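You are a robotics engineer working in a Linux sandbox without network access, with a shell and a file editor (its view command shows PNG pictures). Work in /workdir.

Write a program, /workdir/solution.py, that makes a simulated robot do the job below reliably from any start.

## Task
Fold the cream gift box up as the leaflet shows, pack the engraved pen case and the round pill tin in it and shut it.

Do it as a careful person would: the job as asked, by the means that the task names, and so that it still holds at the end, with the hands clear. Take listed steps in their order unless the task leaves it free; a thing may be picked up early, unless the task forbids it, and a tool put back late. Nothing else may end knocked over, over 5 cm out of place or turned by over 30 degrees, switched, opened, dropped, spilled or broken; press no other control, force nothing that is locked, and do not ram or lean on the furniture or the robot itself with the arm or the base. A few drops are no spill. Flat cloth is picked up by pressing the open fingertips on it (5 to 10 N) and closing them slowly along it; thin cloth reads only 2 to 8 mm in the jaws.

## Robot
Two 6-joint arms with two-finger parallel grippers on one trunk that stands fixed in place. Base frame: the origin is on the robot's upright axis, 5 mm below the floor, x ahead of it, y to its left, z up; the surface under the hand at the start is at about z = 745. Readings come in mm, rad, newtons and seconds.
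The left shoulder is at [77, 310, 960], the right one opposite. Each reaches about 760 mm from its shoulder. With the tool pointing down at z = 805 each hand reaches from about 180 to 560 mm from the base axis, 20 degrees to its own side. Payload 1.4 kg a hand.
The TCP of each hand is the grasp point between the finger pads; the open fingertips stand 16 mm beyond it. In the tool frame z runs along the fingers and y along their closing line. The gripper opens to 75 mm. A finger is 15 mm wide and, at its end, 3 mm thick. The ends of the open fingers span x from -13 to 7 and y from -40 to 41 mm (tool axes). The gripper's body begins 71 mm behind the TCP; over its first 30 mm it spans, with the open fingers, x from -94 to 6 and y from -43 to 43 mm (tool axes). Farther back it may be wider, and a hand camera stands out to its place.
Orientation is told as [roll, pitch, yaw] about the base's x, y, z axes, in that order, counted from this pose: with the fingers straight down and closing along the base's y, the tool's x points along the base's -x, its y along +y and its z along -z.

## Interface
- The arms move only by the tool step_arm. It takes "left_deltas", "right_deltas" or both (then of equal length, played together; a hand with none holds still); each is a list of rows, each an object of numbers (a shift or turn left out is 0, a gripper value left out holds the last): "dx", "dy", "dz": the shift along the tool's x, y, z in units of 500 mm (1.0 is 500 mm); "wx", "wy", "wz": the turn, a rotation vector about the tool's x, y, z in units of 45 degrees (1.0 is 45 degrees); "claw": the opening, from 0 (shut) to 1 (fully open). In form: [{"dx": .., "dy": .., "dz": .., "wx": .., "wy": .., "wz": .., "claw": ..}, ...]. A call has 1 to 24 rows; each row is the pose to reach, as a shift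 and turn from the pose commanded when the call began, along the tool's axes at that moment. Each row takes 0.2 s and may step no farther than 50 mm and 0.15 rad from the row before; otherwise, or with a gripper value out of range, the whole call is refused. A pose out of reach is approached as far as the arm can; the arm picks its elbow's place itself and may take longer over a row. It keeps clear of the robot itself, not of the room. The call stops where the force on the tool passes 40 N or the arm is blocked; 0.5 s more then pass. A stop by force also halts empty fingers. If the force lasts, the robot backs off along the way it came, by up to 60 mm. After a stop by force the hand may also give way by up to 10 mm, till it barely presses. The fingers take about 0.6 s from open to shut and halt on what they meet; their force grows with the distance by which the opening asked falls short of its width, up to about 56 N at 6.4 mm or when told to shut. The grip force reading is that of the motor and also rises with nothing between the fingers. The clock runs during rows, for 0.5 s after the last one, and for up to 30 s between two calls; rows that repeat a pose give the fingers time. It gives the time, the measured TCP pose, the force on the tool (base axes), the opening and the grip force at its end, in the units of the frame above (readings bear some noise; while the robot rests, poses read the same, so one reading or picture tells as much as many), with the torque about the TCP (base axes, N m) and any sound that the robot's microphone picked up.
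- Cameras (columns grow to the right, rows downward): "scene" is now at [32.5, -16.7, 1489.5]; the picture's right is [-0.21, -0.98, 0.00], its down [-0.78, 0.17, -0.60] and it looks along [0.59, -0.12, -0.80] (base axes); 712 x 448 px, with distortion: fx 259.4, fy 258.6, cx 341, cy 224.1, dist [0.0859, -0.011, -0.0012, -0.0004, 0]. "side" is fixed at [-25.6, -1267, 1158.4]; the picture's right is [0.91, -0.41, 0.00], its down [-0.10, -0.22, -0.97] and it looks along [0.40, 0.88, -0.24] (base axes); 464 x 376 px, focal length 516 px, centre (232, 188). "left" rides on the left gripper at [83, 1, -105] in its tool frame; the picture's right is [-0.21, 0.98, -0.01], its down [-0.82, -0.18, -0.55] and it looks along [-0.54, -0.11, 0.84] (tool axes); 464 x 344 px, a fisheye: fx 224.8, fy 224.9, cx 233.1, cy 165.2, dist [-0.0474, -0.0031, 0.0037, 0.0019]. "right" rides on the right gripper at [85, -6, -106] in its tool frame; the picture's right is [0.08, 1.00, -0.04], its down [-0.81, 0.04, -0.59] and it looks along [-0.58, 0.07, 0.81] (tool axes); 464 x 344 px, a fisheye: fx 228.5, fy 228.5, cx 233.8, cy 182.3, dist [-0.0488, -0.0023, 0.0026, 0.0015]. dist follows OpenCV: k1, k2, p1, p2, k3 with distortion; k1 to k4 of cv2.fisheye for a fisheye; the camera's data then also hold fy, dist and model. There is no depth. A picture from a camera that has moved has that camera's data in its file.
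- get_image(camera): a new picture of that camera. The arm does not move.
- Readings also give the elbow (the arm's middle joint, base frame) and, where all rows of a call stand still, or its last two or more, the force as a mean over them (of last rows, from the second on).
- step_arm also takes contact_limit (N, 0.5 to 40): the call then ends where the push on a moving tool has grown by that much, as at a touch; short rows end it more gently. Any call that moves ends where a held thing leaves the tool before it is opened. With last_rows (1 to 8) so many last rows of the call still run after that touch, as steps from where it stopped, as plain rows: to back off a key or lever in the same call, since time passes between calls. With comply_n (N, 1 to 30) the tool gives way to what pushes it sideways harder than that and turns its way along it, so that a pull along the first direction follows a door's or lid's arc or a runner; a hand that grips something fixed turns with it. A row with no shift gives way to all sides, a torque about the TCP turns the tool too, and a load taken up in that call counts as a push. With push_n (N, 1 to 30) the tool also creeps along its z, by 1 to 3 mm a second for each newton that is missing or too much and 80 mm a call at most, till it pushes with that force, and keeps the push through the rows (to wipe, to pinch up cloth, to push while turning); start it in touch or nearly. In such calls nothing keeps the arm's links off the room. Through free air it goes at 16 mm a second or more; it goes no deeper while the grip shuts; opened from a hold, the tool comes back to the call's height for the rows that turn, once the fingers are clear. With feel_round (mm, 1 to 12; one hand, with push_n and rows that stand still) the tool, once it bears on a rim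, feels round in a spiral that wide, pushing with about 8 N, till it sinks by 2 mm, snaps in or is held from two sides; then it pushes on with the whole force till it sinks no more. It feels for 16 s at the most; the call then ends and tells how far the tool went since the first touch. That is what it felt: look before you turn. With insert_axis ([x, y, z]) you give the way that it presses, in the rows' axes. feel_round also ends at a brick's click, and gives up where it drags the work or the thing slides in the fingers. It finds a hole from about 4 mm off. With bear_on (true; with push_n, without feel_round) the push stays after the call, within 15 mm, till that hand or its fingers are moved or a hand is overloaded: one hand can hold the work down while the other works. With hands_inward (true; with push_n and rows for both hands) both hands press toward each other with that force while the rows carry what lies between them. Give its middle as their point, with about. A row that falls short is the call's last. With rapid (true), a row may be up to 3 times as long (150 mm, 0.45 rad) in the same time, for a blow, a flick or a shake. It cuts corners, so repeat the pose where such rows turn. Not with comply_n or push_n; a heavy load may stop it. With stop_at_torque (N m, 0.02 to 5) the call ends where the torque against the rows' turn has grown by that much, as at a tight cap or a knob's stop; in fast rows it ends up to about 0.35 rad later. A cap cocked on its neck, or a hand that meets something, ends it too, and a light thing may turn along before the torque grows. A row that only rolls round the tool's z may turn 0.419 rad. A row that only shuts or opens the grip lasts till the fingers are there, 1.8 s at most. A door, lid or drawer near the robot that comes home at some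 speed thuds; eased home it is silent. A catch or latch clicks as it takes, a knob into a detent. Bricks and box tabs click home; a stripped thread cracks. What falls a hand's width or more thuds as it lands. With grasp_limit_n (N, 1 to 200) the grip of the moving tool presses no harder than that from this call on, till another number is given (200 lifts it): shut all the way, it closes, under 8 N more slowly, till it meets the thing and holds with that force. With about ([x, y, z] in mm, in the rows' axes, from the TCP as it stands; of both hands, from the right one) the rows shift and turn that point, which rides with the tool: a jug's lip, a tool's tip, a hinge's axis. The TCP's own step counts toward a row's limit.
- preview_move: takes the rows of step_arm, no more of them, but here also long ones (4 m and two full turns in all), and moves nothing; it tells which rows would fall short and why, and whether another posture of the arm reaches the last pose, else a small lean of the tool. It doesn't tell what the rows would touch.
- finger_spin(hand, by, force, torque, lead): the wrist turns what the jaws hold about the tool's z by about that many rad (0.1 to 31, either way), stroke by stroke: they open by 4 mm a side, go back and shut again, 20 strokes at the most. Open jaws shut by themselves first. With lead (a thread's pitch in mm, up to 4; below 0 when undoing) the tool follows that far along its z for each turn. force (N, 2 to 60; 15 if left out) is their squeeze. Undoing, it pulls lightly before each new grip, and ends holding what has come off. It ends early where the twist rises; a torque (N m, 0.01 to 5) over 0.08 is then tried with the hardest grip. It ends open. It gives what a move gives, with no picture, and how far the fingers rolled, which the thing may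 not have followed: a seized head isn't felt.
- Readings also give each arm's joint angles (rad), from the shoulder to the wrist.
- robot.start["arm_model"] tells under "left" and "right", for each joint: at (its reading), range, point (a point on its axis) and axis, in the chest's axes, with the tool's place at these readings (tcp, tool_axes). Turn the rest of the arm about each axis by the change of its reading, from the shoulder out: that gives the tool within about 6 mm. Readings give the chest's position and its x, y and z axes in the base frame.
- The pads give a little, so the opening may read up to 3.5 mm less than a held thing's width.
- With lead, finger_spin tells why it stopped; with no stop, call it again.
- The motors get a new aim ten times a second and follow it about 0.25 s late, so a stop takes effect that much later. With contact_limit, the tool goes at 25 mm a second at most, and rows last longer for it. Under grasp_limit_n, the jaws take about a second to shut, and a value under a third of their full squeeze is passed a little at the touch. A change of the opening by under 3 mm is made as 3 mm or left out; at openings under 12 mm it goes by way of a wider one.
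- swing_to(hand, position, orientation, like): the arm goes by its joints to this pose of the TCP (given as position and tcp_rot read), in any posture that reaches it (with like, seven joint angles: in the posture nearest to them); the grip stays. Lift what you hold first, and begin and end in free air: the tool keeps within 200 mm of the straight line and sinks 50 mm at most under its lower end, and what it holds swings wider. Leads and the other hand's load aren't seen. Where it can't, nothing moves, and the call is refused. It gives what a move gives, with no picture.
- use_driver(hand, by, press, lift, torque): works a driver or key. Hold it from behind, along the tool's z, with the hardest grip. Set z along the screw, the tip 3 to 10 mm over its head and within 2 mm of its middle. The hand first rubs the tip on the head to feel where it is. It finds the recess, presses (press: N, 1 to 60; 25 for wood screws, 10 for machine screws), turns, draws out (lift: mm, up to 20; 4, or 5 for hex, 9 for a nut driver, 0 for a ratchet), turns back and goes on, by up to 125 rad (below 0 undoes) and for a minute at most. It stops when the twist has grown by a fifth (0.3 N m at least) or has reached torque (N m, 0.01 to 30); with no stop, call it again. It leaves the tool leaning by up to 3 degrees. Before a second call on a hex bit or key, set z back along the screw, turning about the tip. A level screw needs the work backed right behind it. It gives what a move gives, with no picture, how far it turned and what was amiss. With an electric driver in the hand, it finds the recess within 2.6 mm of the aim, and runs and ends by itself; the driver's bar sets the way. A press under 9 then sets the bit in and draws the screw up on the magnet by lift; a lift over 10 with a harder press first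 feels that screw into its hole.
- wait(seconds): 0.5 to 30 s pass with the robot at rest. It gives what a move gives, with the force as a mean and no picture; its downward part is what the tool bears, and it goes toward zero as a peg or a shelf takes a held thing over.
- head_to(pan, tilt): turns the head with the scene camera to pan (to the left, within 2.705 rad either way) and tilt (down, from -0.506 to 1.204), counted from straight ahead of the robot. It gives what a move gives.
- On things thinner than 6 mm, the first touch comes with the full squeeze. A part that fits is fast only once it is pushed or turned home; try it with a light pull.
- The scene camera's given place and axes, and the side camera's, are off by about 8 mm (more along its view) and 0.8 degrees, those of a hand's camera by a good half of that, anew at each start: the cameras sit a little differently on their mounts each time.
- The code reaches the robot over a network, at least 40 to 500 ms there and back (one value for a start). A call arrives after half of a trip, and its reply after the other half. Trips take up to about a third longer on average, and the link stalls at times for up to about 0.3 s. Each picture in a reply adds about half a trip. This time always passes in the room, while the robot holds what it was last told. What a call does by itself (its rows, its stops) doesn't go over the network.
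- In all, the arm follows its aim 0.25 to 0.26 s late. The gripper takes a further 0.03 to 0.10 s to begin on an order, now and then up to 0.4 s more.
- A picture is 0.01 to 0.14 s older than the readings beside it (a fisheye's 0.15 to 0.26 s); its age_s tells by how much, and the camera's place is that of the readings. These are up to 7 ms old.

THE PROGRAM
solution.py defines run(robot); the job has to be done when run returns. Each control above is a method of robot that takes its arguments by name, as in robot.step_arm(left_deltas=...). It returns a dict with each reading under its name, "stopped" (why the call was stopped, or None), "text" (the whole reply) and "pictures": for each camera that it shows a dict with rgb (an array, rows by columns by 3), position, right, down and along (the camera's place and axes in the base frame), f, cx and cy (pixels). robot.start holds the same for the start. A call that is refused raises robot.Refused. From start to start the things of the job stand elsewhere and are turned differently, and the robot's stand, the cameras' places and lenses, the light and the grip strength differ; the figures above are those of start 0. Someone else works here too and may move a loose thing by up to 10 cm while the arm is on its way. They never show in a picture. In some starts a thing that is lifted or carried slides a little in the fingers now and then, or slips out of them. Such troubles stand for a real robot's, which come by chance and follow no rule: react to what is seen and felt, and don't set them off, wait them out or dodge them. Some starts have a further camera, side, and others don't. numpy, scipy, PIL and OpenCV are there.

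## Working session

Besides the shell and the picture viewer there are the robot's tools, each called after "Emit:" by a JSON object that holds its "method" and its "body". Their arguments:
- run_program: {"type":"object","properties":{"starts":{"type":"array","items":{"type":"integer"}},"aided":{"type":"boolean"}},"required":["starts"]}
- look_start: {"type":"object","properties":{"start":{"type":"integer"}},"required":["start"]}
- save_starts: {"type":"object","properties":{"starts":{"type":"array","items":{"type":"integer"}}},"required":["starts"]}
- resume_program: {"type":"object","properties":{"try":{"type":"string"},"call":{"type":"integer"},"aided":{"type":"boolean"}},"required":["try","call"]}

Start 0 reads:
time: 0.0
left_position: [269.9, 453.8, 1020.3]
left_tcp_rot: [0.017, -0.001, 0.002]
left_ft_force: [0.5, -0.1, 0.0]
left_torque: [-0.03, -0.01, -0.01]
left_finger_gap: 75.0
left_grip_force: 0.1
left_joint angles: [-0.536, 0.096, 0.0, 1.566, 1.47, 1.585, -0.534]
left_elbow: [98.9, 323.0, 1223.1]
right_position: [316.5, -534.9, 957.4]
right_tcp_rot: [-0.021, -0.002, -0.002]
right_ft_force: [0.8, 0.9, 0.2]
right_torque: [0.01, -0.02, 0.01]
right_finger_gap: 75.0
right_grip_force: 0.0
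right_joint angles: [-0.658, 0.412, 0.0, 1.415, 1.3, 1.587, -0.654]
right_elbow: [160.0, -377.1, 1202.0]
chest position: [-0.1, 0.0, 960.2]
chest axes: [[1.0, 0.0003, 0.0], [-0.0003, 1.0, 0.0], [0.0, 0.0, 1.0]]
head pan, tilt: [-0.209, 0.929]
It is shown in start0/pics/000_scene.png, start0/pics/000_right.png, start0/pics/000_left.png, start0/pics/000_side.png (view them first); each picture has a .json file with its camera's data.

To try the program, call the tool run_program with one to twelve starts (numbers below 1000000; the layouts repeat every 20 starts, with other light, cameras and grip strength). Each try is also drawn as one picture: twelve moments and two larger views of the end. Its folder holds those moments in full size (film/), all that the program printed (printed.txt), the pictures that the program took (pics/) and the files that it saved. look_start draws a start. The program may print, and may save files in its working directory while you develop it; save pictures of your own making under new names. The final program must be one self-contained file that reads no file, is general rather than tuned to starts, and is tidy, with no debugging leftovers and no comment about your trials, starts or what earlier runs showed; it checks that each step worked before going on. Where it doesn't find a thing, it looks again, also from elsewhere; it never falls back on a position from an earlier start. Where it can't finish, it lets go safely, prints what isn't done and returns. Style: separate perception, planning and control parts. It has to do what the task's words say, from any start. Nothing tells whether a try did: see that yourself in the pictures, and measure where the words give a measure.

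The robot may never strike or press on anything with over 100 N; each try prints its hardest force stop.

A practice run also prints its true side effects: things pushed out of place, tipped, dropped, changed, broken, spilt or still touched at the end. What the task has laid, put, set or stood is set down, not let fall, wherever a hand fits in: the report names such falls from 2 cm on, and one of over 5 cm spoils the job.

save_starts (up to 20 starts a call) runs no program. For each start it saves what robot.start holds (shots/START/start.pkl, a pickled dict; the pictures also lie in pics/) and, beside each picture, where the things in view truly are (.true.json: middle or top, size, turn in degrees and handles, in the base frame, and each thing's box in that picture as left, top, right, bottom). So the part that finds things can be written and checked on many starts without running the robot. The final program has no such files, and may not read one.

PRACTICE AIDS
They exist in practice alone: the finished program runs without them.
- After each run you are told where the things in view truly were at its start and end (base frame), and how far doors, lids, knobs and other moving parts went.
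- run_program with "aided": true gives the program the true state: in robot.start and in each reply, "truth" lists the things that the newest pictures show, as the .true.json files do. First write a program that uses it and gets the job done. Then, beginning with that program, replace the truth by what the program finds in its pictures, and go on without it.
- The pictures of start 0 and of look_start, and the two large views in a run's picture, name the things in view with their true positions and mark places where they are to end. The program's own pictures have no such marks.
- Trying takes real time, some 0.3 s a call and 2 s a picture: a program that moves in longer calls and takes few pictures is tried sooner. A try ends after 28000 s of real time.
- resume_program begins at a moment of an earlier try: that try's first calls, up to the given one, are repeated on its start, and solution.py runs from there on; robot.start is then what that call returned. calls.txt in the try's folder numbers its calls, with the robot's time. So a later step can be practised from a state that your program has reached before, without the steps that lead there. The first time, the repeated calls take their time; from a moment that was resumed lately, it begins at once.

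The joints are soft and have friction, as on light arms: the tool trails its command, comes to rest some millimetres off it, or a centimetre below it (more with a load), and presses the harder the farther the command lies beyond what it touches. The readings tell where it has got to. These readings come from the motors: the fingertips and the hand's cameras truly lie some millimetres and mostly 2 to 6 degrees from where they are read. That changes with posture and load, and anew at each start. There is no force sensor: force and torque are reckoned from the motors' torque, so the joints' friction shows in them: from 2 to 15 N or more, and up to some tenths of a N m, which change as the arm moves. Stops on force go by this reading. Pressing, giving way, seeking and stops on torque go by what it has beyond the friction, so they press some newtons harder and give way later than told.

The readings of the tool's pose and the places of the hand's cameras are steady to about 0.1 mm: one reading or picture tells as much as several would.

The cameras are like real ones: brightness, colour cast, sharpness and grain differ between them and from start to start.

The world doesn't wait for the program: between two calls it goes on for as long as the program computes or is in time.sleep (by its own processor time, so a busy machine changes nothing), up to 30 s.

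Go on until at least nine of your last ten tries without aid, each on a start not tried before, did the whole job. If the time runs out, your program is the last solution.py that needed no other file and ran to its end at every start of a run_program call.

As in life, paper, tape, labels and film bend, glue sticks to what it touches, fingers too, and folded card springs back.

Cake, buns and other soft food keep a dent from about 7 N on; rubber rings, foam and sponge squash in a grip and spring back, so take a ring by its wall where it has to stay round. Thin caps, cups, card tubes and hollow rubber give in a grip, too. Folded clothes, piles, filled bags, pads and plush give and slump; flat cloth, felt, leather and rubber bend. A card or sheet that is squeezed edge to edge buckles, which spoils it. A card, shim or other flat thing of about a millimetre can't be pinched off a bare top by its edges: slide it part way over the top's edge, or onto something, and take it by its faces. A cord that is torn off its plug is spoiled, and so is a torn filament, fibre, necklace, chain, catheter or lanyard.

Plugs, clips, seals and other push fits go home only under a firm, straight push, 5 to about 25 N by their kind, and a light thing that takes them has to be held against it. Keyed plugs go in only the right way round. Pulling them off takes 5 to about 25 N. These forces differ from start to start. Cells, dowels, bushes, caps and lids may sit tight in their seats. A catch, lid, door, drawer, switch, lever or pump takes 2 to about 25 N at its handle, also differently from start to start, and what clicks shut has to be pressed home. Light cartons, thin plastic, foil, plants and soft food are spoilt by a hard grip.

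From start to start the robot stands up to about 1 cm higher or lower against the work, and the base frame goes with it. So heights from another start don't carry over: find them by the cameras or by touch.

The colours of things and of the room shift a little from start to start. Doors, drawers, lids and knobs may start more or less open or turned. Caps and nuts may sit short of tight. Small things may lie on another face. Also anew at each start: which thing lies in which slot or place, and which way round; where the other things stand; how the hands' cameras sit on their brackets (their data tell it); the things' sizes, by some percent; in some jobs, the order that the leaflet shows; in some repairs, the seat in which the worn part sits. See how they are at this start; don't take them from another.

```bash
cd /workdir; ls -laR . | head -50; cat start0/pics/*.json; nproc; free -g; python3 -V; pip list 2>/dev/null
```

```text
.:
total 16
drwxr-xr-x  4 agent agent 4096 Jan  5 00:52 .
drwxr-xr-x 22 root  root  4096 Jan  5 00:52 ..
drwxr-xr-x  2 agent agent 4096 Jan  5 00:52 pics
drwxr-xr-x  3 agent agent 4096 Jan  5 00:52 start0

./pics:
total 8
drwxr-xr-x 2 agent agent 4096 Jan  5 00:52 .
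drwxr-xr-x 4 agent agent 4096 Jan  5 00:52 ..

./start0:
total 12
drwxr-xr-x 3 agent agent 4096 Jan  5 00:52 .
drwxr-xr-x 4 agent agent 4096 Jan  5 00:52 ..
drwxr-xr-x 2 agent agent 4096 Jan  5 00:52 pics

./start0/pics:
total 1200
drwxr-xr-x 2 agent agent   4096 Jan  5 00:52 .
drwxr-xr-x 3 agent agent   4096 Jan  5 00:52 ..
-rw-r--r-- 1 agent agent    272 Jan  1  1970 000_left.json
-rw-r--r-- 1 agent agent 240865 Jan  1  1970 000_left.png
-rw-r--r-- 1 agent agent    273 Jan  1  1970 000_right.json
-rw-r--r-- 1 agent agent 210308 Jan  1  1970 000_right.png
-rw-r--r-- 1 agent agent    274 Jan  1  1970 000_scene.json
-rw-r--r-- 1 agent agent 470143 Jan  1  1970 000_scene.png
-rw-r--r-- 1 agent agent    197 Jan  1  1970 000_side.json
-rw-r--r-- 1 agent agent 274443 Jan  1  1970 000_side.png
{"position": [186.5, 454.2, 1124.8], "right": [0.2116, 0.977, 0.0236], "down": [0.8145, -0.1897, 0.5482], "along": [0.5401, -0.0968, -0.836], "f": 224.8, "cx": 233.1, "cy": 165.2, "fy": 224.9, "dist": [-0.0474, -0.0031, 0.0037, 0.0019], "model": "fisheye", "age_s": 0.236}{"position": [232.5, -538.2, 1063.7], "right": [-0.0734, 0.9972, 0.0148], "down": [0.8065, 0.0507, 0.5891], "along": [0.5867, 0.0552, -0.808], "f": 228.5, "cx": 233.8, "cy": 182.3, "fy": 228.5, "dist": [-0.0488, -0.0023, 0.0026, 0.0015], "model": "fisheye", "age_s": 0.214}{"position": [32.5, -16.7, 1489.5], "right": [-0.2071, -0.9783, 0.0], "down": [-0.783, 0.1658, -0.5995], "along": [0.5865, -0.1241, -0.8004], "f": 259.4, "cx": 341.0, "cy": 224.1, "fy": 258.6, "dist": [0.0859, -0.011, -0.0012, -0.0004, 0], "model": "radial", "age_s": 0.025}{"position": [-25.6, -1267.0, 1158.4], "right": [0.9101, -0.4144, 0.0], "down": [-0.0997, -0.219, -0.9706], "along": [0.4022, 0.8834, -0.2406], "f": 516.5, "cx": 232.0, "cy": 188.0, "age_s":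 0.086}2
               total        used        free      shared  buff/cache   available
Mem:               3           0           3           0           0           3
Swap:              0           0           0
Python 3.13.15
```

View /workdir/start0/pics/000_scene.png

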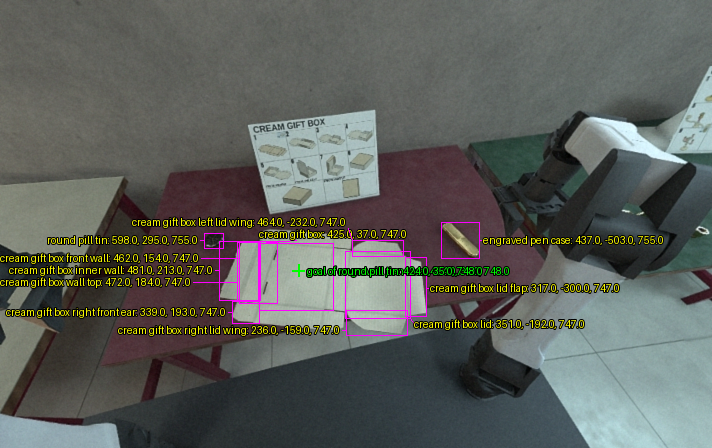

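View /workdir/start0/pics/000_right.png

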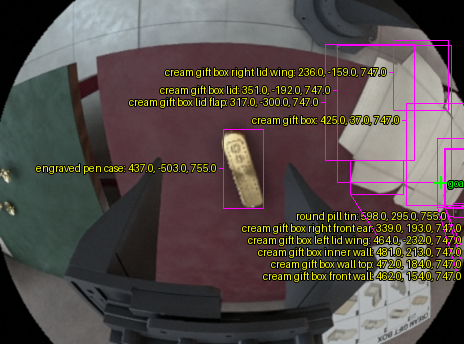

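View /workdir/start0/pics/000_left.png

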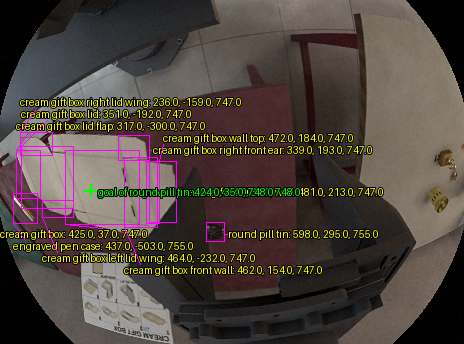

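View /workdir/start0/pics/000_side.png

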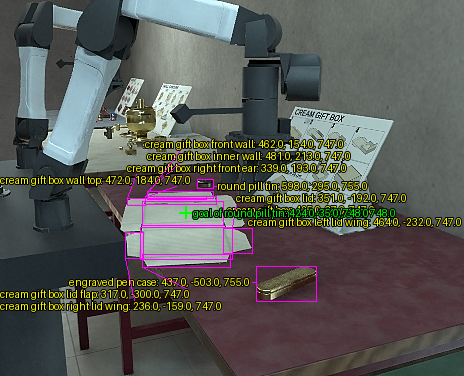

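Emit:
{"method": "save_starts", "body": {"starts": [0,1,2,3,4,5,6,7,8,9]}}

```text
shots/0: start.pkl, pics/000_scene.true.json, pics/000_right.true.json, pics/000_left.true.json, pics/000_side.true.json
shots/1: start.pkl, pics/000_scene.true.json, pics/000_right.true.json, pics/000_left.true.json, pics/000_side.true.json
shots/2: start.pkl, pics/000_scene.true.json, pics/000_right.true.json, pics/000_left.true.json, pics/000_side.true.json
shots/3: start.pkl, pics/000_scene.true.json, pics/000_right.true.json, pics/000_left.true.json, pics/000_side.true.json
shots/4: start.pkl, pics/000_scene.true.json, pics/000_right.true.json, pics/000_left.true.json, pics/000_side.true.json
shots/5: start.pkl, pics/000_scene.true.json, pics/000_right.true.json, pics/000_left.true.json, pics/000_side.true.json
shots/6: start.pkl, pics/000_scene.true.json, pics/000_right.true.json, pics/000_left.true.json, pics/000_side.true.json
shots/7: start.pkl, pics/000_scene.true.json, pics/000_right.true.json, pics/000_left.true.json, pics/000_side.true.json
shots/8: start.pkl, pics/000_scene.true.json, pics/000_right.true.json, pics/000_left.true.json, pics/000_side.true.json
shots/9: start.pkl, pics/000_scene.true.json, pics/000_right.true.json, pics/000_left.true.json, pics/000_side.true.json
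```

```bash
cd /workdir; ls -R shots/0; python3 -c "
import json,pickle
for t in json.load(open('shots/0/pics/000_scene.true.json')) if isinstance(json.load(open('shots/0/pics/000_scene.true.json')),list) else [json.load(open('shots/0/pics/000_scene.true.json'))]: print(t)
s=pickle.load(open('shots/0/start.pkl','rb'))
for k,v in s.items():
    if k!='pictures': print(k,':',v)
print({k:{a:(b if a!='rgb' else b.shape) for a,b in v.items()} for k,v in s['pictures'].items()})
"; python3 -c "import numpy,scipy,cv2,PIL;print(numpy.__version__,scipy.__version__,cv2.__version__,PIL.__version__)"; python3 -c "import matplotlib; print(matplotlib.__version__)"; python3 -c "import mujoco"
```

```text
shots/0:
pics
start.pkl

shots/0/pics:
000_left.json
000_left.png
000_left.true.json
000_right.json
000_right.png
000_right.true.json
000_scene.json
000_scene.png
000_scene.true.json
000_side.json
000_side.png
000_side.true.json
{'time_s': 0.0, 'things': [{'name': 'cream gift box', 'centre': [425.0, 37.0, 747.0], 'size': [204.0, 190.0, 3.0], 'yaw': 162.0, 'tilt': 0, 'foot_top_z': [745.0, 748.0], 'box': [259, 243, 333, 310]}, {'name': 'engraved pen case', 'centre': [437.0, -503.0, 755.0], 'size': [140.0, 34.0, 20.0], 'yaw': -163.0, 'tilt': 0, 'foot_top_z': [745.0, 765.0], 'box': [441, 222, 479, 258]}, {'name': 'cream gift box inside', 'top': [424.0, 35.0, 748.0], 'size': [178.0, 153.0], 'yaw': 162.0}, {'name': 'round pill tin', 'centre': [598.0, 295.0, 755.0], 'size': [55.0, 55.0, 19.0], 'yaw': -169.0, 'tilt': 0, 'foot_top_z': [745.0, 765.0], 'box': [204, 233, 223, 248]}, {'name': 'cream gift box lid flap', 'centre': [317.0, -300.0, 747.0], 'handles': [[312.0, -315.0, 747.0]], 'moves': 'turns', 'axis': [-0.95, 0.31, 0.0], 'pivot': [324.0, -278.0, 747.0], 'now': 0.0, 'shut_open': [90.0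, 0.0], 'box': [405, 257, 426, 316]}, {'name': 'cream gift box right front ear', 'centre': [339.0, 193.0, 747.0], 'handles': [[351.0, 214.0, 747.0]], 'moves': 'turns', 'axis': [0.95, -0.31, 0.0], 'pivot': [328.0, 164.0, 747.0], 'now': -0.0, 'shut_open': [90.0, 0.0], 'box': [232, 301, 259, 323]}, {'name': 'cream gift box left lid wing', 'centre': [464.0, -232.0, 747.0], 'handles': [[476.0, -250.0, 747.0]], 'moves': 'turns', 'axis': [-0.31, -0.95, 0.0], 'pivot': [445.0, -222.0, 747.0], 'now': 0.0, 'shut_open': [90.0, 0.0], 'box': [352, 240, 403, 256]}, {'name': 'cream gift box lid', 'centre': [351.0, -192.0, 747.0], 'moves': 'turns', 'axis': [-0.95, 0.31, 0.0], 'pivot': [379.0, -106.0, 747.0], 'now': 0.0, 'shut_open': [90.0, 0.0], 'box': [345, 251, 410, 318]}, {'name': 'cream gift box inner wall', 'centre': [481.0, 213.0, 747.0], 'handles': [[487.0, 231.0, 747.0]], 'moves': 'turns', 'axis': [0.95, -0.31, 0.0], 'pivot': [473.0, 187.0, 747.0], 'now': -0.0, 'shut_open': [90.0, 0.0], 'box': [219, 241, 258, 300]}, {'name': 'cream gift box wall top', 'centre': [472.0, 184.0, 747.0], 'moves': 'turns', 'axis': [0.95, -0.31, 0.0], 'pivot': [471.0, 180.0, 747.0], 'now': -0.0, 'shut_open': [90.0, 0.0], 'box': [237, 242, 260, 300]}, {'name': 'cream gift box right lid wing', 'centre': [236.0, -159.0, 747.0], 'handles': [[217.0, -166.0, 747.0]], 'moves': 'turns', 'axis': [0.31, 0.95, 0.0], 'pivot': [258.0, -162.0, 747.0], 'now': 0.0, 'shut_open': [90.0, 0.0], 'box': [346, 310, 407, 335]}, {'name': 'cream gift box front wall', 'centre': [462.0, 154.0, 747.0], 'moves': 'turns', 'axis': [0.95, -0.31, 0.0], 'pivot': [454.0, 128.0, 747.0], 'now': -0.0, 'shut_open': [90.0, 0.0], 'box': [239, 241, 277, 303]}]}
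stopped : None
text : time: 0.0
left_position: [269.9, 453.8, 1020.3]
left_tcp_rot: [0.017, -0.001, 0.002]
left_ft_force: [0.5, -0.1, 0.0]
left_torque: [-0.03, -0.01, -0.01]
left_finger_gap: 75.0
left_grip_force: 0.1
left_joint angles: [-0.536, 0.096, 0.0, 1.566, 1.47, 1.585, -0.534]
left_elbow: [98.9, 323.0, 1223.1]
right_position: [316.5, -534.9, 957.4]
right_tcp_rot: [-0.021, -0.002, -0.002]
right_ft_force: [0.8, 0.9, 0.2]
right_torque: [0.01, -0.02, 0.01]
right_finger_gap: 75.0
right_grip_force: 0.0
right_joint angles: [-0.658, 0.412, 0.0, 1.415, 1.3, 1.587, -0.654]
right_elbow: [160.0, -377.1, 1202.0]
chest position: [-0.1, 0.0, 960.2]
chest axes: [[1.0, 0.0003, 0.0], [-0.0003, 1.0, 0.0], [0.0, 0.0, 1.0]]
head pan, tilt: [-0.209, 0.929]
time : 0.0
left_position : [269.9, 453.8, 1020.3]
left_tcp_rot : [0.017, -0.001, 0.002]
left_ft_force : [0.5, -0.1, 0.0]
left_torque : [-0.03, -0.01, -0.01]
left_finger_gap : 75.0
left_grip_force : 0.1
left_joint angles : [-0.536, 0.096, 0.0, 1.566, 1.47, 1.585, -0.534]
left_elbow : [98.9, 323.0, 1223.1]
right_position : [316.5, -534.9, 957.4]
right_tcp_rot : [-0.021, -0.002, -0.002]
right_ft_force : [0.8, 0.9, 0.2]
right_torque : [0.01, -0.02, 0.01]
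right_finger_gap : 75.0
right_grip_force : 0.0
right_joint angles : [-0.658, 0.412, 0.0, 1.415, 1.3, 1.587, -0.654]
right_elbow : [160.0, -377.1, 1202.0]
chest position : [-0.1, 0.0, 960.2]
chest axes : [[1.0, 0.0003, 0.0], [-0.0003, 1.0, 0.0], [0.0, 0.0, 1.0]]
head pan, tilt : [-0.209, 0.929]
arm_model : {'left': {'at': [-0.53599, 0.09547, 0.0, 1.56556, 1.47027, 1.58563, -0.5339], 'range': [[-2.58309, 3.01942], [-1.53589, 2.05949], [0.0, 0.0], [0.03491, 3.05433], [-1.53589, 1.53589], [0.03491, 3.10669], [-2.05949, 2.05949]], 'point': [[60.0, 300.0, -40.9], [77.2, 310.2, 0.0], [77.2, 310.2, 0.0], [98.8, 323.0, 262.8], [313.3, 450.4, 300.5], [347.9, 471.0, 226.9], [314.0, 451.4, 191.2]], 'axis': [[0.0, 0.0, -1.0], [-0.5107, 0.8598, 0.0], [0.0, 0.0, 0.0], [-0.5107, 0.8598, 0.0], [-0.5107, 0.8598, 0.0], [0.8597, 0.5106, 0.0104], [-0.0014, -0.018, 0.9998]], 'slides': [False, False, False, False, False, False, False], 'tcp': [270.1, 453.7, 60.2], 'tool_axes': [[-1.0, -0.0021, -0.0014], [-0.0021, 0.9998, 0.018], [0.0014, 0.018, -0.9998]]}, 'right': {'at': [-0.65712, 0.41277, 0.0, 1.41476, 1.3001, 1.5872, -0.65485], 'range': [[-2.58309, 3.01942], [-1.53589, 2.05949], [0.0, 0.0], [0.03491, 3.05433], [-1.53589, 1.53589], [0.03491, 3.10669], [-2.05949, 2.05949]], 'point': [[60.0, -300.0, -40.9], [75.8, -312.2, 0.0], [75.8, -312.2, 0.0], [159.7, -376.9, 241.8], [359.4, -531.0, 237.7], [391.4, -555.7, 164.2], [360.2, -532.4, 128.4]], 'axis': [[0.0, 0.0, 1.0], [0.6109, 0.7917, 0.0], [0.0, 0.0, 0.0], [0.6109, 0.7917, 0.0], [0.6109, 0.7917, 0.0], [-0.7916, 0.6108, -0.014], [0.0011, -0.0215, -0.9998]], 'slides': [False, False, False, False, False, False, False], 'tcp': [316.4, -535.1, -2.6], 'tool_axes': [[-1.0, 0.0025, -0.0012], [0.0025, 0.9998, -0.0215], [0.0011, -0.0215, -0.9998]]}}
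{'scene': {'position': array([  32.5,  -16.7, 1489.5]), 'right': array([-0.2071, -0.9783,  0.    ]), 'down': array([-0.783 ,  0.1658, -0.5995]), 'along': array([ 0.5865, -0.1241, -0.8004]), 'f': 259.4, 'cx': 341.0, 'cy': 224.1, 'fy': 258.6, 'dist': array([ 0.0859, -0.011 , -0.0012, -0.0004,  0.    ]), 'model': 'radial', 'age_s': 0.025, 'rgb': (448, 712, 3)}, 'right': {'position': array([ 232.5, -538.2, 1063.7]), 'right': array([-0.0734,  0.9972,  0.0148]), 'down': array([0.8065, 0.0507, 0.5891]), 'along': array([ 0.5867,  0.0552, -0.808 ]), 'f': 228.5, 'cx': 233.8, 'cy': 182.3, 'fy': 228.5, 'dist': array([-0.0488, -0.0023,  0.0026,  0.0015]), 'model': 'fisheye', 'age_s': 0.214, 'rgb': (344, 464, 3)}, 'left': {'position': array([ 186.5,  454.2, 1124.8]), 'right': array([0.2116, 0.977 , 0.0236]), 'down': array([ 0.8145, -0.1897,  0.5482]), 'along': array([ 0.5401, -0.0968, -0.836 ]), 'f': 224.8, 'cx': 233.1, 'cy': 165.2, 'fy': 224.9, 'dist': array([-0.0474, -0.0031,  0.0037,  0.0019]), 'model': 'fisheye', 'age_s': 0.236, 'rgb': (344, 464, 3)}, 'side': {'position': array([  -25.6, -1267. ,  1158.4]), 'right': array([ 0.9101, -0.4144,  0.    ]), 'down': array([-0.0997, -0.219 , -0.9706]), 'along': array([ 0.4022,  0.8834, -0.2406]), 'f': 516.5, 'cx': 232.0, 'cy': 188.0, 'age_s': 0.086, 'rgb': (376, 464, 3)}}
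2.3.5 1.16.1 4.12.0 12.3.0Traceback (most recent call last):
  File "<string>", line 1, in <module>
    import matplotlib; print(matplotlib.__version__)
    ^^^^^^^^^^^^^^^^^
ModuleNotFoundError: No module named 'matplotlib'
```

Emit:
{"method": "save_starts", "body": {"starts": [10,11,12,13,14,15,16,17,18,19]}}

```text
shots/10: start.pkl, pics/000_scene.true.json, pics/000_right.true.json, pics/000_left.true.json, pics/000_side.true.json
shots/11: start.pkl, pics/000_scene.true.json, pics/000_right.true.json, pics/000_left.true.json, pics/000_side.true.json
shots/12: start.pkl, pics/000_scene.true.json, pics/000_right.true.json, pics/000_left.true.json, pics/000_side.true.json
shots/13: start.pkl, pics/000_scene.true.json, pics/000_right.true.json, pics/000_left.true.json, pics/000_side.true.json
shots/14: start.pkl, pics/000_scene.true.json, pics/000_right.true.json, pics/000_left.true.json, pics/000_side.true.json
shots/15: start.pkl, pics/000_scene.true.json, pics/000_right.true.json, pics/000_left.true.json, pics/000_side.true.json
shots/16: start.pkl, pics/000_scene.true.json, pics/000_right.true.json, pics/000_left.true.json, pics/000_side.true.json
shots/17: start.pkl, pics/000_scene.true.json, pics/000_right.true.json, pics/000_left.true.json, pics/000_side.true.json
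shots/18: start.pkl, pics/000_scene.true.json, pics/000_right.true.json, pics/000_left.true.json, pics/000_side.true.json
shots/19: start.pkl, pics/000_scene.true.json, pics/000_right.true.json, pics/000_left.true.json, pics/000_side.true.json
```

View /tmp/m1.png

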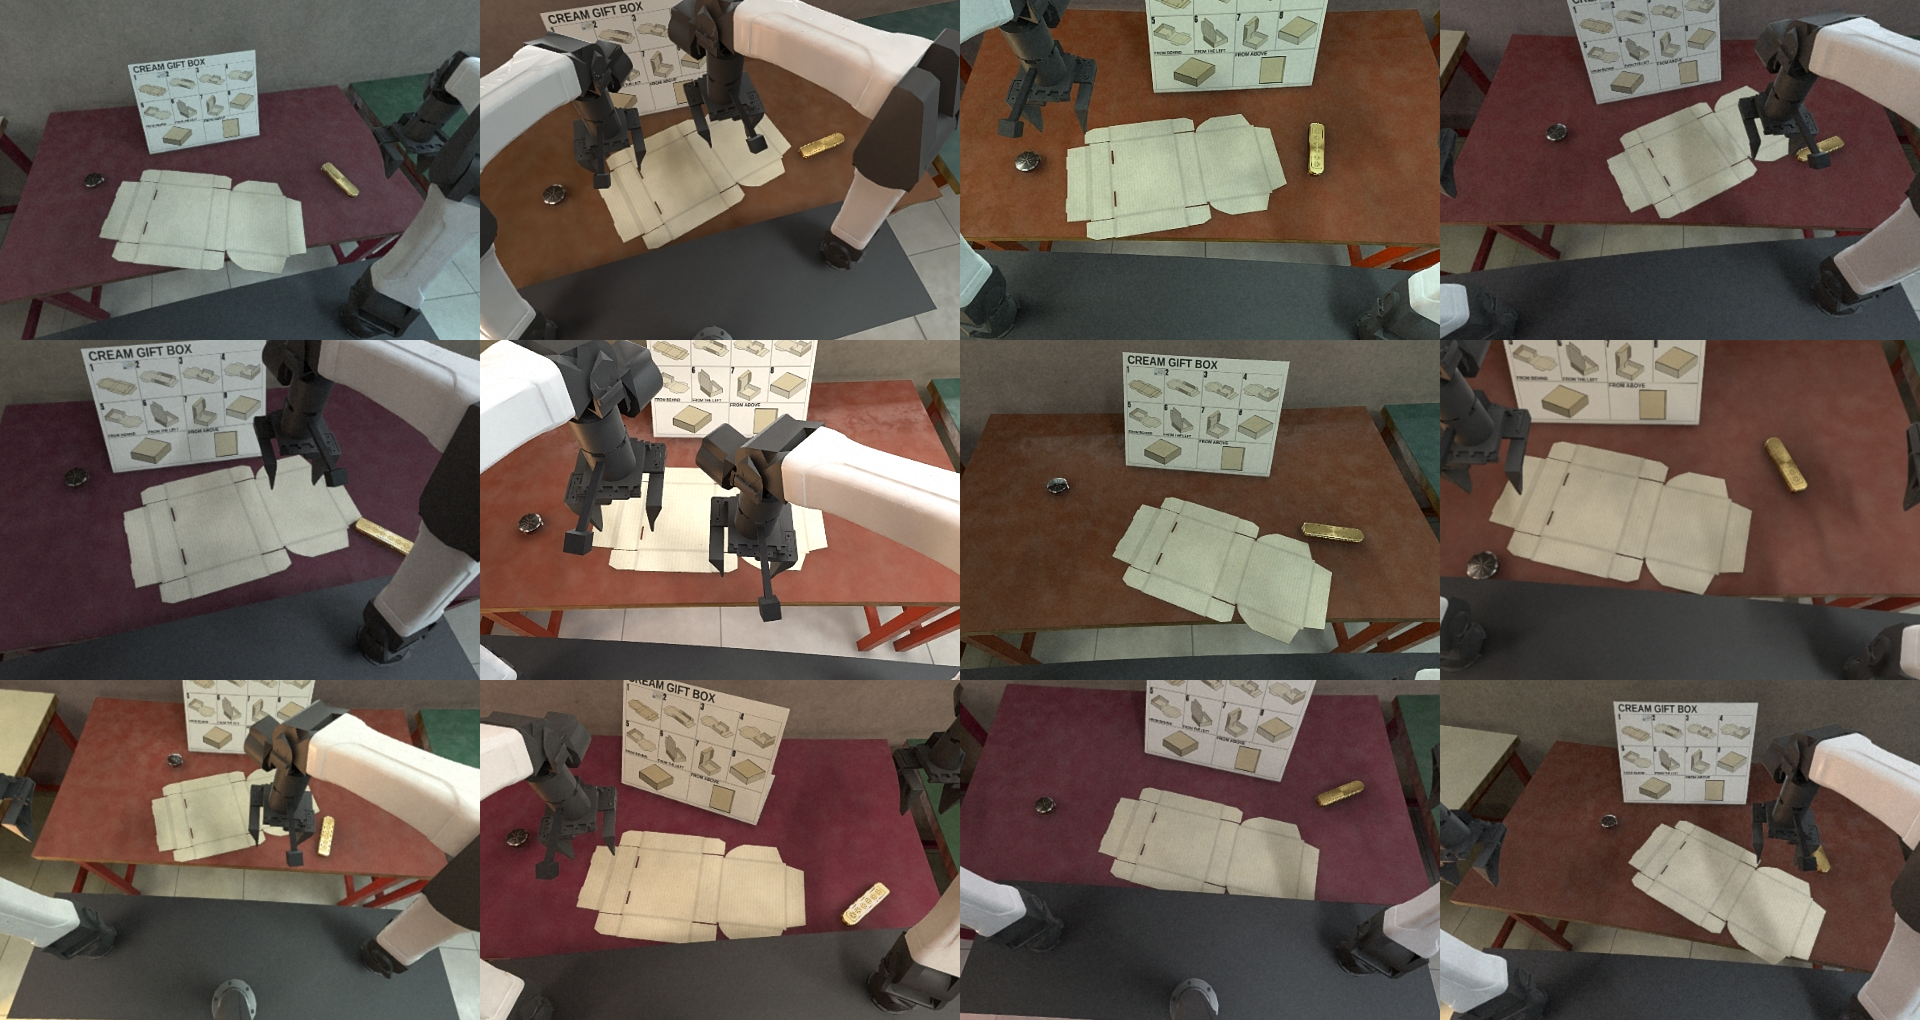

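View /tmp/m2.png

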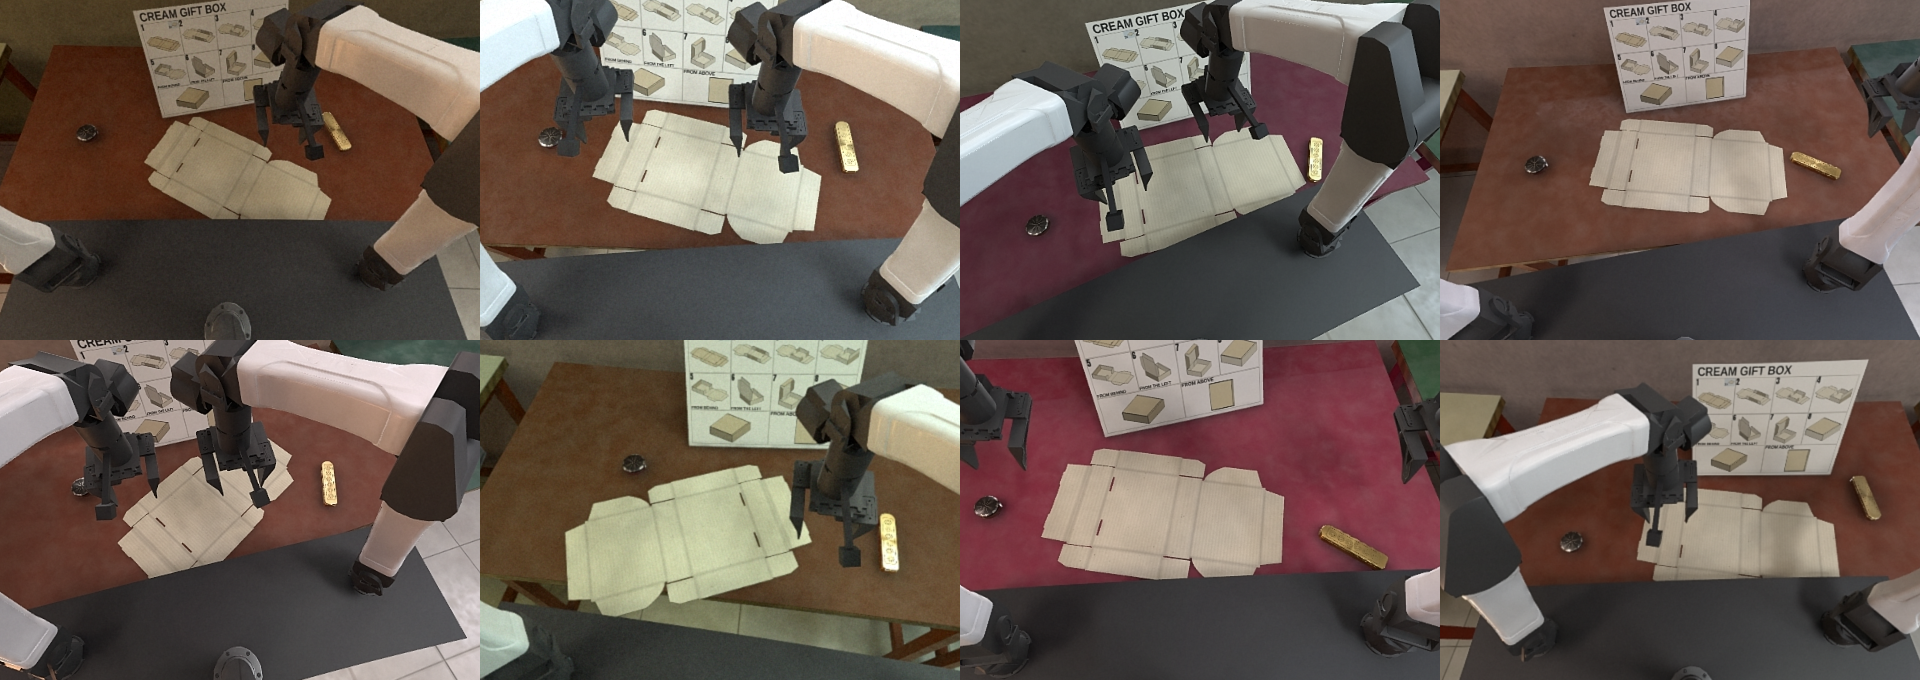

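View /tmp/a.png

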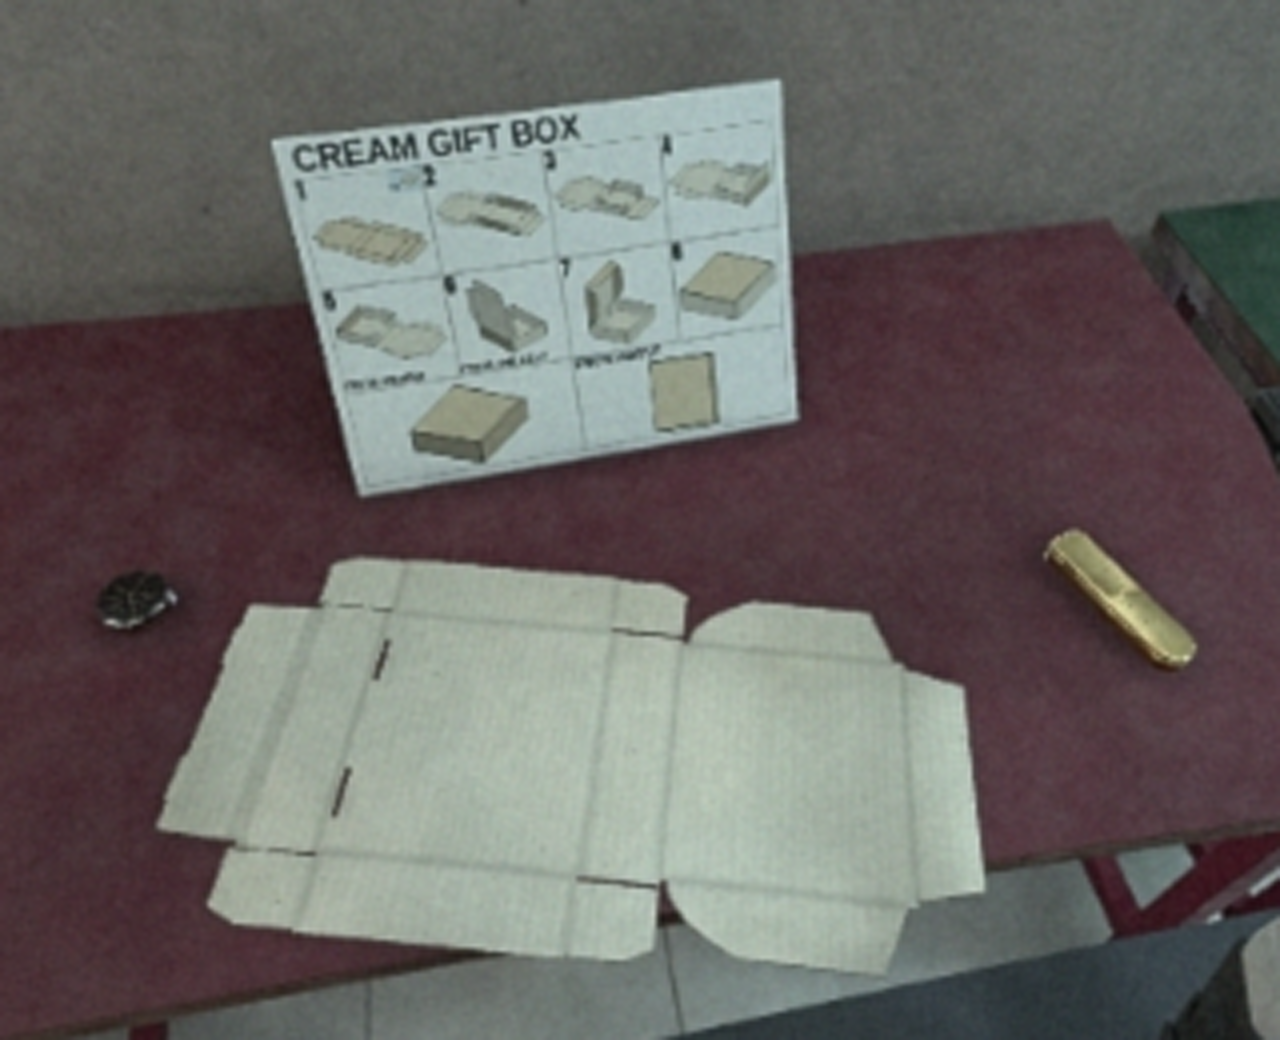

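```bash
cd /workdir; python3 - <<'E'
import json,pickle,cv2,numpy as np
names=set()
for s in range(20):
    st=pickle.load(open(f'shots/{s}/start.pkl','rb'))
    p=st['pictures']['scene']
    print(s,p['rgb'].shape,p['f'],p['position'],p['model'],st['head pan, tilt'],st['left_position'],st['right_position'],st['chest position'],[ (st['pictures'][c]['rgb'].shape[:2],st['pictures'][c]['f'],st['pictures'][c].get('model')) for c in ('left',)], st['arm_model']['left']['point'][0])
    for c in ['scene','left','right','side']:
        for t in json.load(open(f'shots/{s}/pics/000_{c}.true.json'))['things']: names.add(t['name'])
print(names)
E
```

```text
0 (448, 712, 3) 259.4 [  32.5  -16.7 1489.5] radial [-0.209, 0.929] [269.9, 453.8, 1020.3] [316.5, -534.9, 957.4] [-0.1, 0.0, 960.2] [((344, 464), 224.8, 'fisheye')] [60.0, 300.0, -40.9]
1 (448, 712, 3) 285.9 [  17.6  -17.5 1475.2] radial [-0.269, 1.124] [320.8, 92.2, 949.4] [307.9, -130.5, 1006.1] [-0.0, 0.0, 960.1] [((344, 464), 199.4, 'fisheye')] [60.0, 300.0, -40.9]
2 (448, 712, 3) 345.2 [  21.3    4.5 1476.4] radial [0.066, 1.107] [365.3, 237.9, 950.2] [363.4, -467.5, 952.0] [0.1, -0.1, 960.0] [((344, 464), 210.4, 'fisheye')] [60.0, 300.0, -40.9]
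3 (448, 712, 3) 287.4 [  25.5   -5.4 1480.3] radial [-0.077, 1.051] [286.4, 424.3, 953.0] [316.5, -234.9, 955.9] [-0.0, -0.1, 960.1] [((344, 464), 216.7, 'fisheye')] [60.0, 300.0, -40.9]
4 (448, 712, 3) 325.7 [  26.3  -15.7 1482.5] radial [-0.213, 1.019] [294.9, 415.3, 1004.7] [328.6, -217.2, 983.5] [-0.2, 0.0, 960.1] [((344, 464), 212.0, 'fisheye')] [60.0, 300.0, -40.9]
5 (448, 712, 3) 348.5 [  29.     4.2 1483.7] radial [0.056, 1.002] [294.2, 157.0, 1024.7] [265.1, -50.8, 953.6] [-0.3, -0.1, 960.1] [((344, 464), 203.7, 'fisheye')] [60.0, 300.0, -40.9]
6 (448, 712, 3) 335.3 [  32.    -3.3 1487.1] radial [-0.042, 0.96] [275.4, 452.1, 967.2] [247.3, -473.3, 1007.5] [0.2, -0.0, 959.9] [((344, 464), 227.0, 'fisheye')] [60.0, 300.0, -40.9]
7 (448, 712, 3) 369.5 [  19.2    6.6 1474.8] radial [0.101, 1.131] [282.0, 277.1, 959.9] [303.7, -390.2, 956.7] [0.1, -0.2, 960.0] [((344, 464), 207.9, 'fisheye')] [60.0, 300.0, -40.9]
8 (448, 712, 3) 255.8 [  18.8    3.6 1474.3] radial [0.056, 1.138] [244.2, 486.0, 981.2] [261.3, -73.6, 982.5] [-0.0, -0.0, 960.0] [((344, 464), 223.4, 'fisheye')] [60.0, 300.0, -40.9]
9 (448, 712, 3) 316.5 [  24.7   -4.4 1479.5] radial [-0.063, 1.061] [327.0, 215.1, 942.4] [370.8, -456.2, 942.5] [-0.0, 0.1, 960.3] [((344, 464), 208.1, 'fisheye')] [60.0, 300.0, -40.9]
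10 (448, 712, 3) 297.7 [  16.9    5.3 1472.9] radial [0.084, 1.159] [242.4, 491.4, 1001.9] [352.6, -488.8, 948.1] [-0.0, 0.1, 960.0] [((344, 464), 205.3, 'fisheye')] [60.0, 300.0, -40.9]
11 (448, 712, 3) 279.9 [  30.3    4.2 1485.2] radial [0.054, 0.984] [267.0, 454.6, 955.0] [356.3, -168.7, 955.6] [-0.1, -0.2, 960.1] [((344, 464), 214.6, 'fisheye')] [60.0, 300.0, -40.9]
12 (448, 712, 3) 264.5 [2.1800e+01 5.0000e-01 1.4767e+03] radial [0.007, 1.101] [302.7, 559.7, 948.4] [307.2, -123.8, 975.1] [0.1, 0.1, 960.0] [((344, 464), 201.1, 'fisheye')] [60.0, 300.0, -40.9]
13 (448, 712, 3) 331.1 [  21.9   -4.1 1477. ] radial [-0.059, 1.098] [357.0, 167.3, 949.3] [309.9, -119.7, 949.3] [0.2, -0.1, 959.8] [((344, 464), 211.3, 'fisheye')] [60.0, 300.0, -40.9]
14 (448, 712, 3) 277.3 [  18.7  -25.9 1478.5] radial [-0.38, 1.075] [272.4, 30.2, 951.4] [326.8, -214.4, 950.5] [-0.1, 0.2, 960.0] [((344, 464), 230.1, 'fisheye')] [60.0, 300.0, -40.9]
15 (448, 712, 3) 269.2 [  23.7  -11.3 1479.2] radial [-0.161, 1.065] [341.3, 505.1, 953.2] [313.0, -542.0, 953.2] [0.0, -0.0, 960.1] [((344, 464), 220.5, 'fisheye')] [60.0, 300.0, -40.9]
16 (448, 712, 3) 280.5 [  18.9  -15.  1475.7] radial [-0.229, 1.117] [306.9, 128.0, 958.7] [263.0, -76.3, 990.7] [-0.0, -0.0, 960.2] [((344, 464), 215.0, 'fisheye')] [60.0, 300.0, -40.9]
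17 (448, 712, 3) 362.0 [  26.1   10.2 1481.4] radial [0.141, 1.035] [238.7, 495.9, 990.5] [318.6, -100.5, 948.2] [0.1, -0.1, 960.1] [((344, 464), 210.4, 'fisheye')] [60.0, 300.0, -40.9]
18 (448, 712, 3) 352.3 [  20.8   -2.9 1475.9] radial [-0.044, 1.112] [354.7, 325.2, 959.7] [296.2, -402.7, 956.7] [0.0, -0.2, 959.9] [((344, 464), 231.4, 'fisheye')] [60.0, 300.0, -40.9]
19 (448, 712, 3) 275.6 [  20.6   -2.2 1475.8] radial [-0.033, 1.115] [270.8, 41.5, 961.7] [266.5, -580.4, 962.5] [-0.0, -0.1, 959.9] [((344, 464), 209.2, 'fisheye')] [60.0, 300.0, -40.9]
{'cream gift box front wall', 'cream gift box lid flap', 'cream gift box right front ear', 'cream gift box left lid wing', 'cream gift box right lid wing', 'cream gift box back wall', 'cream gift box right side', 'cream gift box lid', 'cream gift box left side', 'cream gift box inside', 'engraved pen case', 'cream gift box wall top', 'cream gift box left front ear', 'round pill tin', 'cream gift box', 'cream gift box right back ear', 'cream gift box left back ear', 'cream gift box inner wall'}
```

```bash
mkdir -p /workdir/dev; cd /workdir; cat > solution.py <<'E'
import numpy as np, json, os, sys, time
from scipy.spatial.transform import Rotation as Rot
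def run(robot):
    print(os.getcwd(), os.listdir('.'))
    print([a for a in dir(robot) if not a.startswith('_')])
    print(json.dumps(robot.start.get('truth'))[:3000])
    r=robot.swing_to(hand='right',position=[520,-90,900],orientation=[0,-0.6,0.0])
    print(r['text']); print(r.keys())
    r=robot.get_image(camera='right'); print(r['text']); print(r.keys())
    r=robot.step_arm(right_deltas=[{'dz':-0.05},{'dz':-0.1},{'dz':-0.15}])
    print(r['text']); print(r.keys(), r['pictures'].keys())
    print([t['name'] for t in r['truth']] if isinstance(r.get('truth'),list) else r.get('truth'))
    r=robot.get_image(camera='right')
    r=robot.swing_to(hand='right',position=[560,-90,1000],orientation=[0,-0.9,0.0])
    r=robot.get_image(camera='right')
    r=robot.preview_move(right_deltas=[{'dz':-0.1},{'dz':1.}])
    print(r['text']); print(r.keys())
    r=robot.head_to(pan=-0.1,tilt=0.8);print(r['text'])
    r=robot.wait(seconds=1);print(r['text'])
    r=robot.swing_to(hand='right',position=[330,-450,950],orientation=[0,0,0.0])
    r=robot.get_image(camera='scene')
    print([t['name'] for t in r['truth']] if isinstance(r.get('truth'),list) else r.get('truth'))
E
```

```text
(no output)
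```

Emit:
{"method": "run_program", "body": {"starts": [0], "aided": true}}

```text
start 0: the program ran to its end; ended at 12 s after 11 calls; force stops 0; side effects: none; picture: runs/003_start0/film.png
truly, at the start (base frame, mm): cream gift box middle [425.0, 37.0, 747.0], turned 162.0 degrees; engraved pen case middle [437.0, -503.0, 755.0], turned -163.0 degrees; cream gift box inside top [424.0, 35.0, 748.0], turned 162.0 degrees; round pill tin middle [598.0, 295.0, 755.0], turned -169.0 degrees; cream gift box lid flap middle [317.0, -300.0, 747.0], turned to 0.0 degrees (shut 90.0, open 0.0); cream gift box right front ear middle [339.0, 193.0, 747.0], turned to -0.0 degrees (shut 90.0, open 0.0); cream gift box left lid wing middle [464.0, -232.0, 747.0], turned to 0.0 degrees (shut 90.0, open 0.0); cream gift box lid middle [351.0, -192.0, 747.0], turned to 0.0 degrees (shut 90.0, open 0.0); cream gift box inner wall middle [481.0, 213.0, 747.0], turned to -0.0 degrees (shut 90.0, open 0.0); cream gift box wall top middle [472.0, 184.0, 747.0], turned to -0.0 degrees (shut 90.0, open 0.0); cream gift box right lid wing middle [236.0, -159.0, 747.0], turned to 0.0 degrees (shut 90.0, open 0.0); cream gift box front wall middle [462.0, 154.0, 747.0], turned to -0.0 degrees (shut 90.0, open 0.0)
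truly, at the end (base frame, mm): cream gift box middle [425.0, 37.0, 747.0], turned 162.0 degrees; engraved pen case middle [437.0, -503.0, 755.0], turned -163.0 degrees; cream gift box inside top [424.0, 35.0, 748.0], turned 162.0 degrees; round pill tin middle [598.0, 295.0, 755.0], turned -169.0 degrees; cream gift box lid flap middle [317.0, -300.0, 747.0], turned to 0.0 degrees (shut 90.0, open 0.0); cream gift box left lid wing middle [464.0, -232.0, 747.0], turned to 0.0 degrees (shut 90.0, open 0.0); cream gift box lid middle [351.0, -192.0, 747.0], turned to 0.0 degrees (shut 90.0, open 0.0); cream gift box right lid wing middle [236.0, -159.0, 747.0], turned to 0.0 degrees (shut 90.0, open 0.0); cream gift box right front ear middle [339.0, 193.0, 747.0], turned to -0.0 degrees (shut 90.0, open 0.0); cream gift box inner wall middle [481.0, 213.0, 747.0], turned to -0.0 degrees (shut 90.0, open 0.0); cream gift box back wall middle [387.0, -80.0, 747.0], turned to -0.0 degrees (shut 90.0, open 0.0); cream gift box left back ear middle [512.0, -118.0, 747.0], turned to 0.0 degrees (shut 90.0, open 0.0); cream gift box wall top middle [472.0, 184.0, 747.0], turned to -0.0 degrees (shut 90.0, open 0.0); cream gift box front wall middle [462.0, 154.0, 747.0], turned to -0.0 degrees (shut 90.0, open 0.0)
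truly, parts that move: cream gift box lid flap turns from 90 (shut) to 0 (open) degrees: 0 at the start, 0 to 0 on the way, 0 at the end; cream gift box right front ear turns from 90 (shut) to 0 (open) degrees: -0 at the start, -0 to -0 on the way, -0 at the end; cream gift box left lid wing turns from 90 (shut) to 0 (open) degrees: 0 at the start, 0 to 0 on the way, 0 at the end; cream gift box lid turns from 90 (shut) to 0 (open) degrees: 0 at the start, 0 to 0 on the way, 0 at the end; cream gift box inner wall turns from 90 (shut) to 0 (open) degrees: -0 at the start, -0 to -0 on the way, -0 at the end; cream gift box wall top turns from 90 (shut) to 0 (open) degrees: -0 at the start, -0 to -0 on the way, -0 at the end; cream gift box right lid wing turns from 90 (shut) to 0 (open) degrees: 0 at the start, 0 to 0 on the way, 0 at the end; cream gift box front wall turns from 90 (shut) to 0 (open) degrees: -0 at the start, -0 to -0 on the way, -0 at the end
e', 'round pill tin', 'cream gift box left back ear', 'cream gift box back wall', 'cream gift box left side', 'cream gift box left lid wing', 'cream gift box lid', 'cream gift box right back ear', 'cream gift box left front ear', 'cream gift box right side', 'cream gift box leaflet', 'cream gift box front wall', 'cream gift box right lid wing', 'cream gift box lid flap']
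right hand would fall short: row 2 (row 2: the arm is stretched; short by 314.0 mm and 0.0 rad; no clear posture reaches the last pose from here)
dict_keys(['stopped', 'text', 'right hand would fall short', 'truth', 'pictures'])
time: 7.8
left_position: [270.2, 453.7, 1020.2]
left_tcp_rot: [0.019, -0.002, 0.002]
left_ft_force: [-1.2, 0.2, -0.5]
left_torque: [-0.03, 0.03, -0.02]
left_finger_gap: 75.0
left_grip_force: 0.1
left_joint angles: [-0.536, 0.096, 0.0, 1.566, 1.47, 1.587, -0.534]
left_elbow: [98.9, 323.0, 1223.1]
right_position: [555.2, -87.7, 1002.0]
right_tcp_rot: [0.016, -0.893, -0.007]
right_ft_force: [-3.7, -1.1, -1.7]
right_torque: [0.07, 0.04, 0.02]
right_finger_gap: 75.0
right_grip_force: 0.0
right_joint angles: [0.49, 0.468, 0.0, 1.365, 0.473, 1.939, 0.326]
right_elbow: [182.0, -234.0, 1196.0]
chest position: [-0.1, 0.0, 960.2]
chest axes: [[1.0, 0.0, 0.0], [0.0, 1.0, 0.0], [0.0, 0.0, 1.0]]
head pan, tilt: [-0.101, 0.799]
time: 9.7
left_position: [270.2, 453.7, 1020.2]
left_tcp_rot: [0.019, -0.002, 0.002]
left_ft_force: [0.2, 0.7, 0.8]
left_mean force: [0.09, -0.05, -0.08]
left_torque: [-0.02, 0.02, -0.02]
left_finger_gap: 75.0
left_grip_force: 0.1
left_joint angles: [-0.536, 0.096, 0.0, 1.566, 1.47, 1.587, -0.534]
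left_elbow: [98.9, 323.0, 1223.1]
right_position: [555.2, -87.7, 1002.0]
right_tcp_rot: [0.016, -0.893, -0.007]
right_ft_force: [-3.8, -1.2, -1.7]
right_mean force: [-3.8, -1.78, -1.07]
right_torque: [0.02, 0.04, 0.01]
right_finger_gap: 75.0
right_grip_force: 0.1
right_joint angles: [0.49, 0.468, 0.0, 1.365, 0.473, 1.939, 0.326]
right_elbow: [182.0, -234.0, 1196.0]
chest position: [-0.1, 0.0, 960.2]
chest axes: [[1.0, 0.0, 0.0], [0.0, 1.0, 0.0], [0.0, 0.0, 1.0]]
head pan, tilt: [-0.101, 0.799]
['cream gift box', 'engraved pen case', 'cream gift box inside', 'round pill tin', 'cream gift box lid flap', 'cream gift box left lid wing', 'cream gift box lid', 'cream gift box right lid wing', 'cream gift box right front ear', 'cream gift box inner wall', 'cream gift box back wall', 'cream gift box left back ear', 'cream gift box wall top', 'cream gift box front wall']
```

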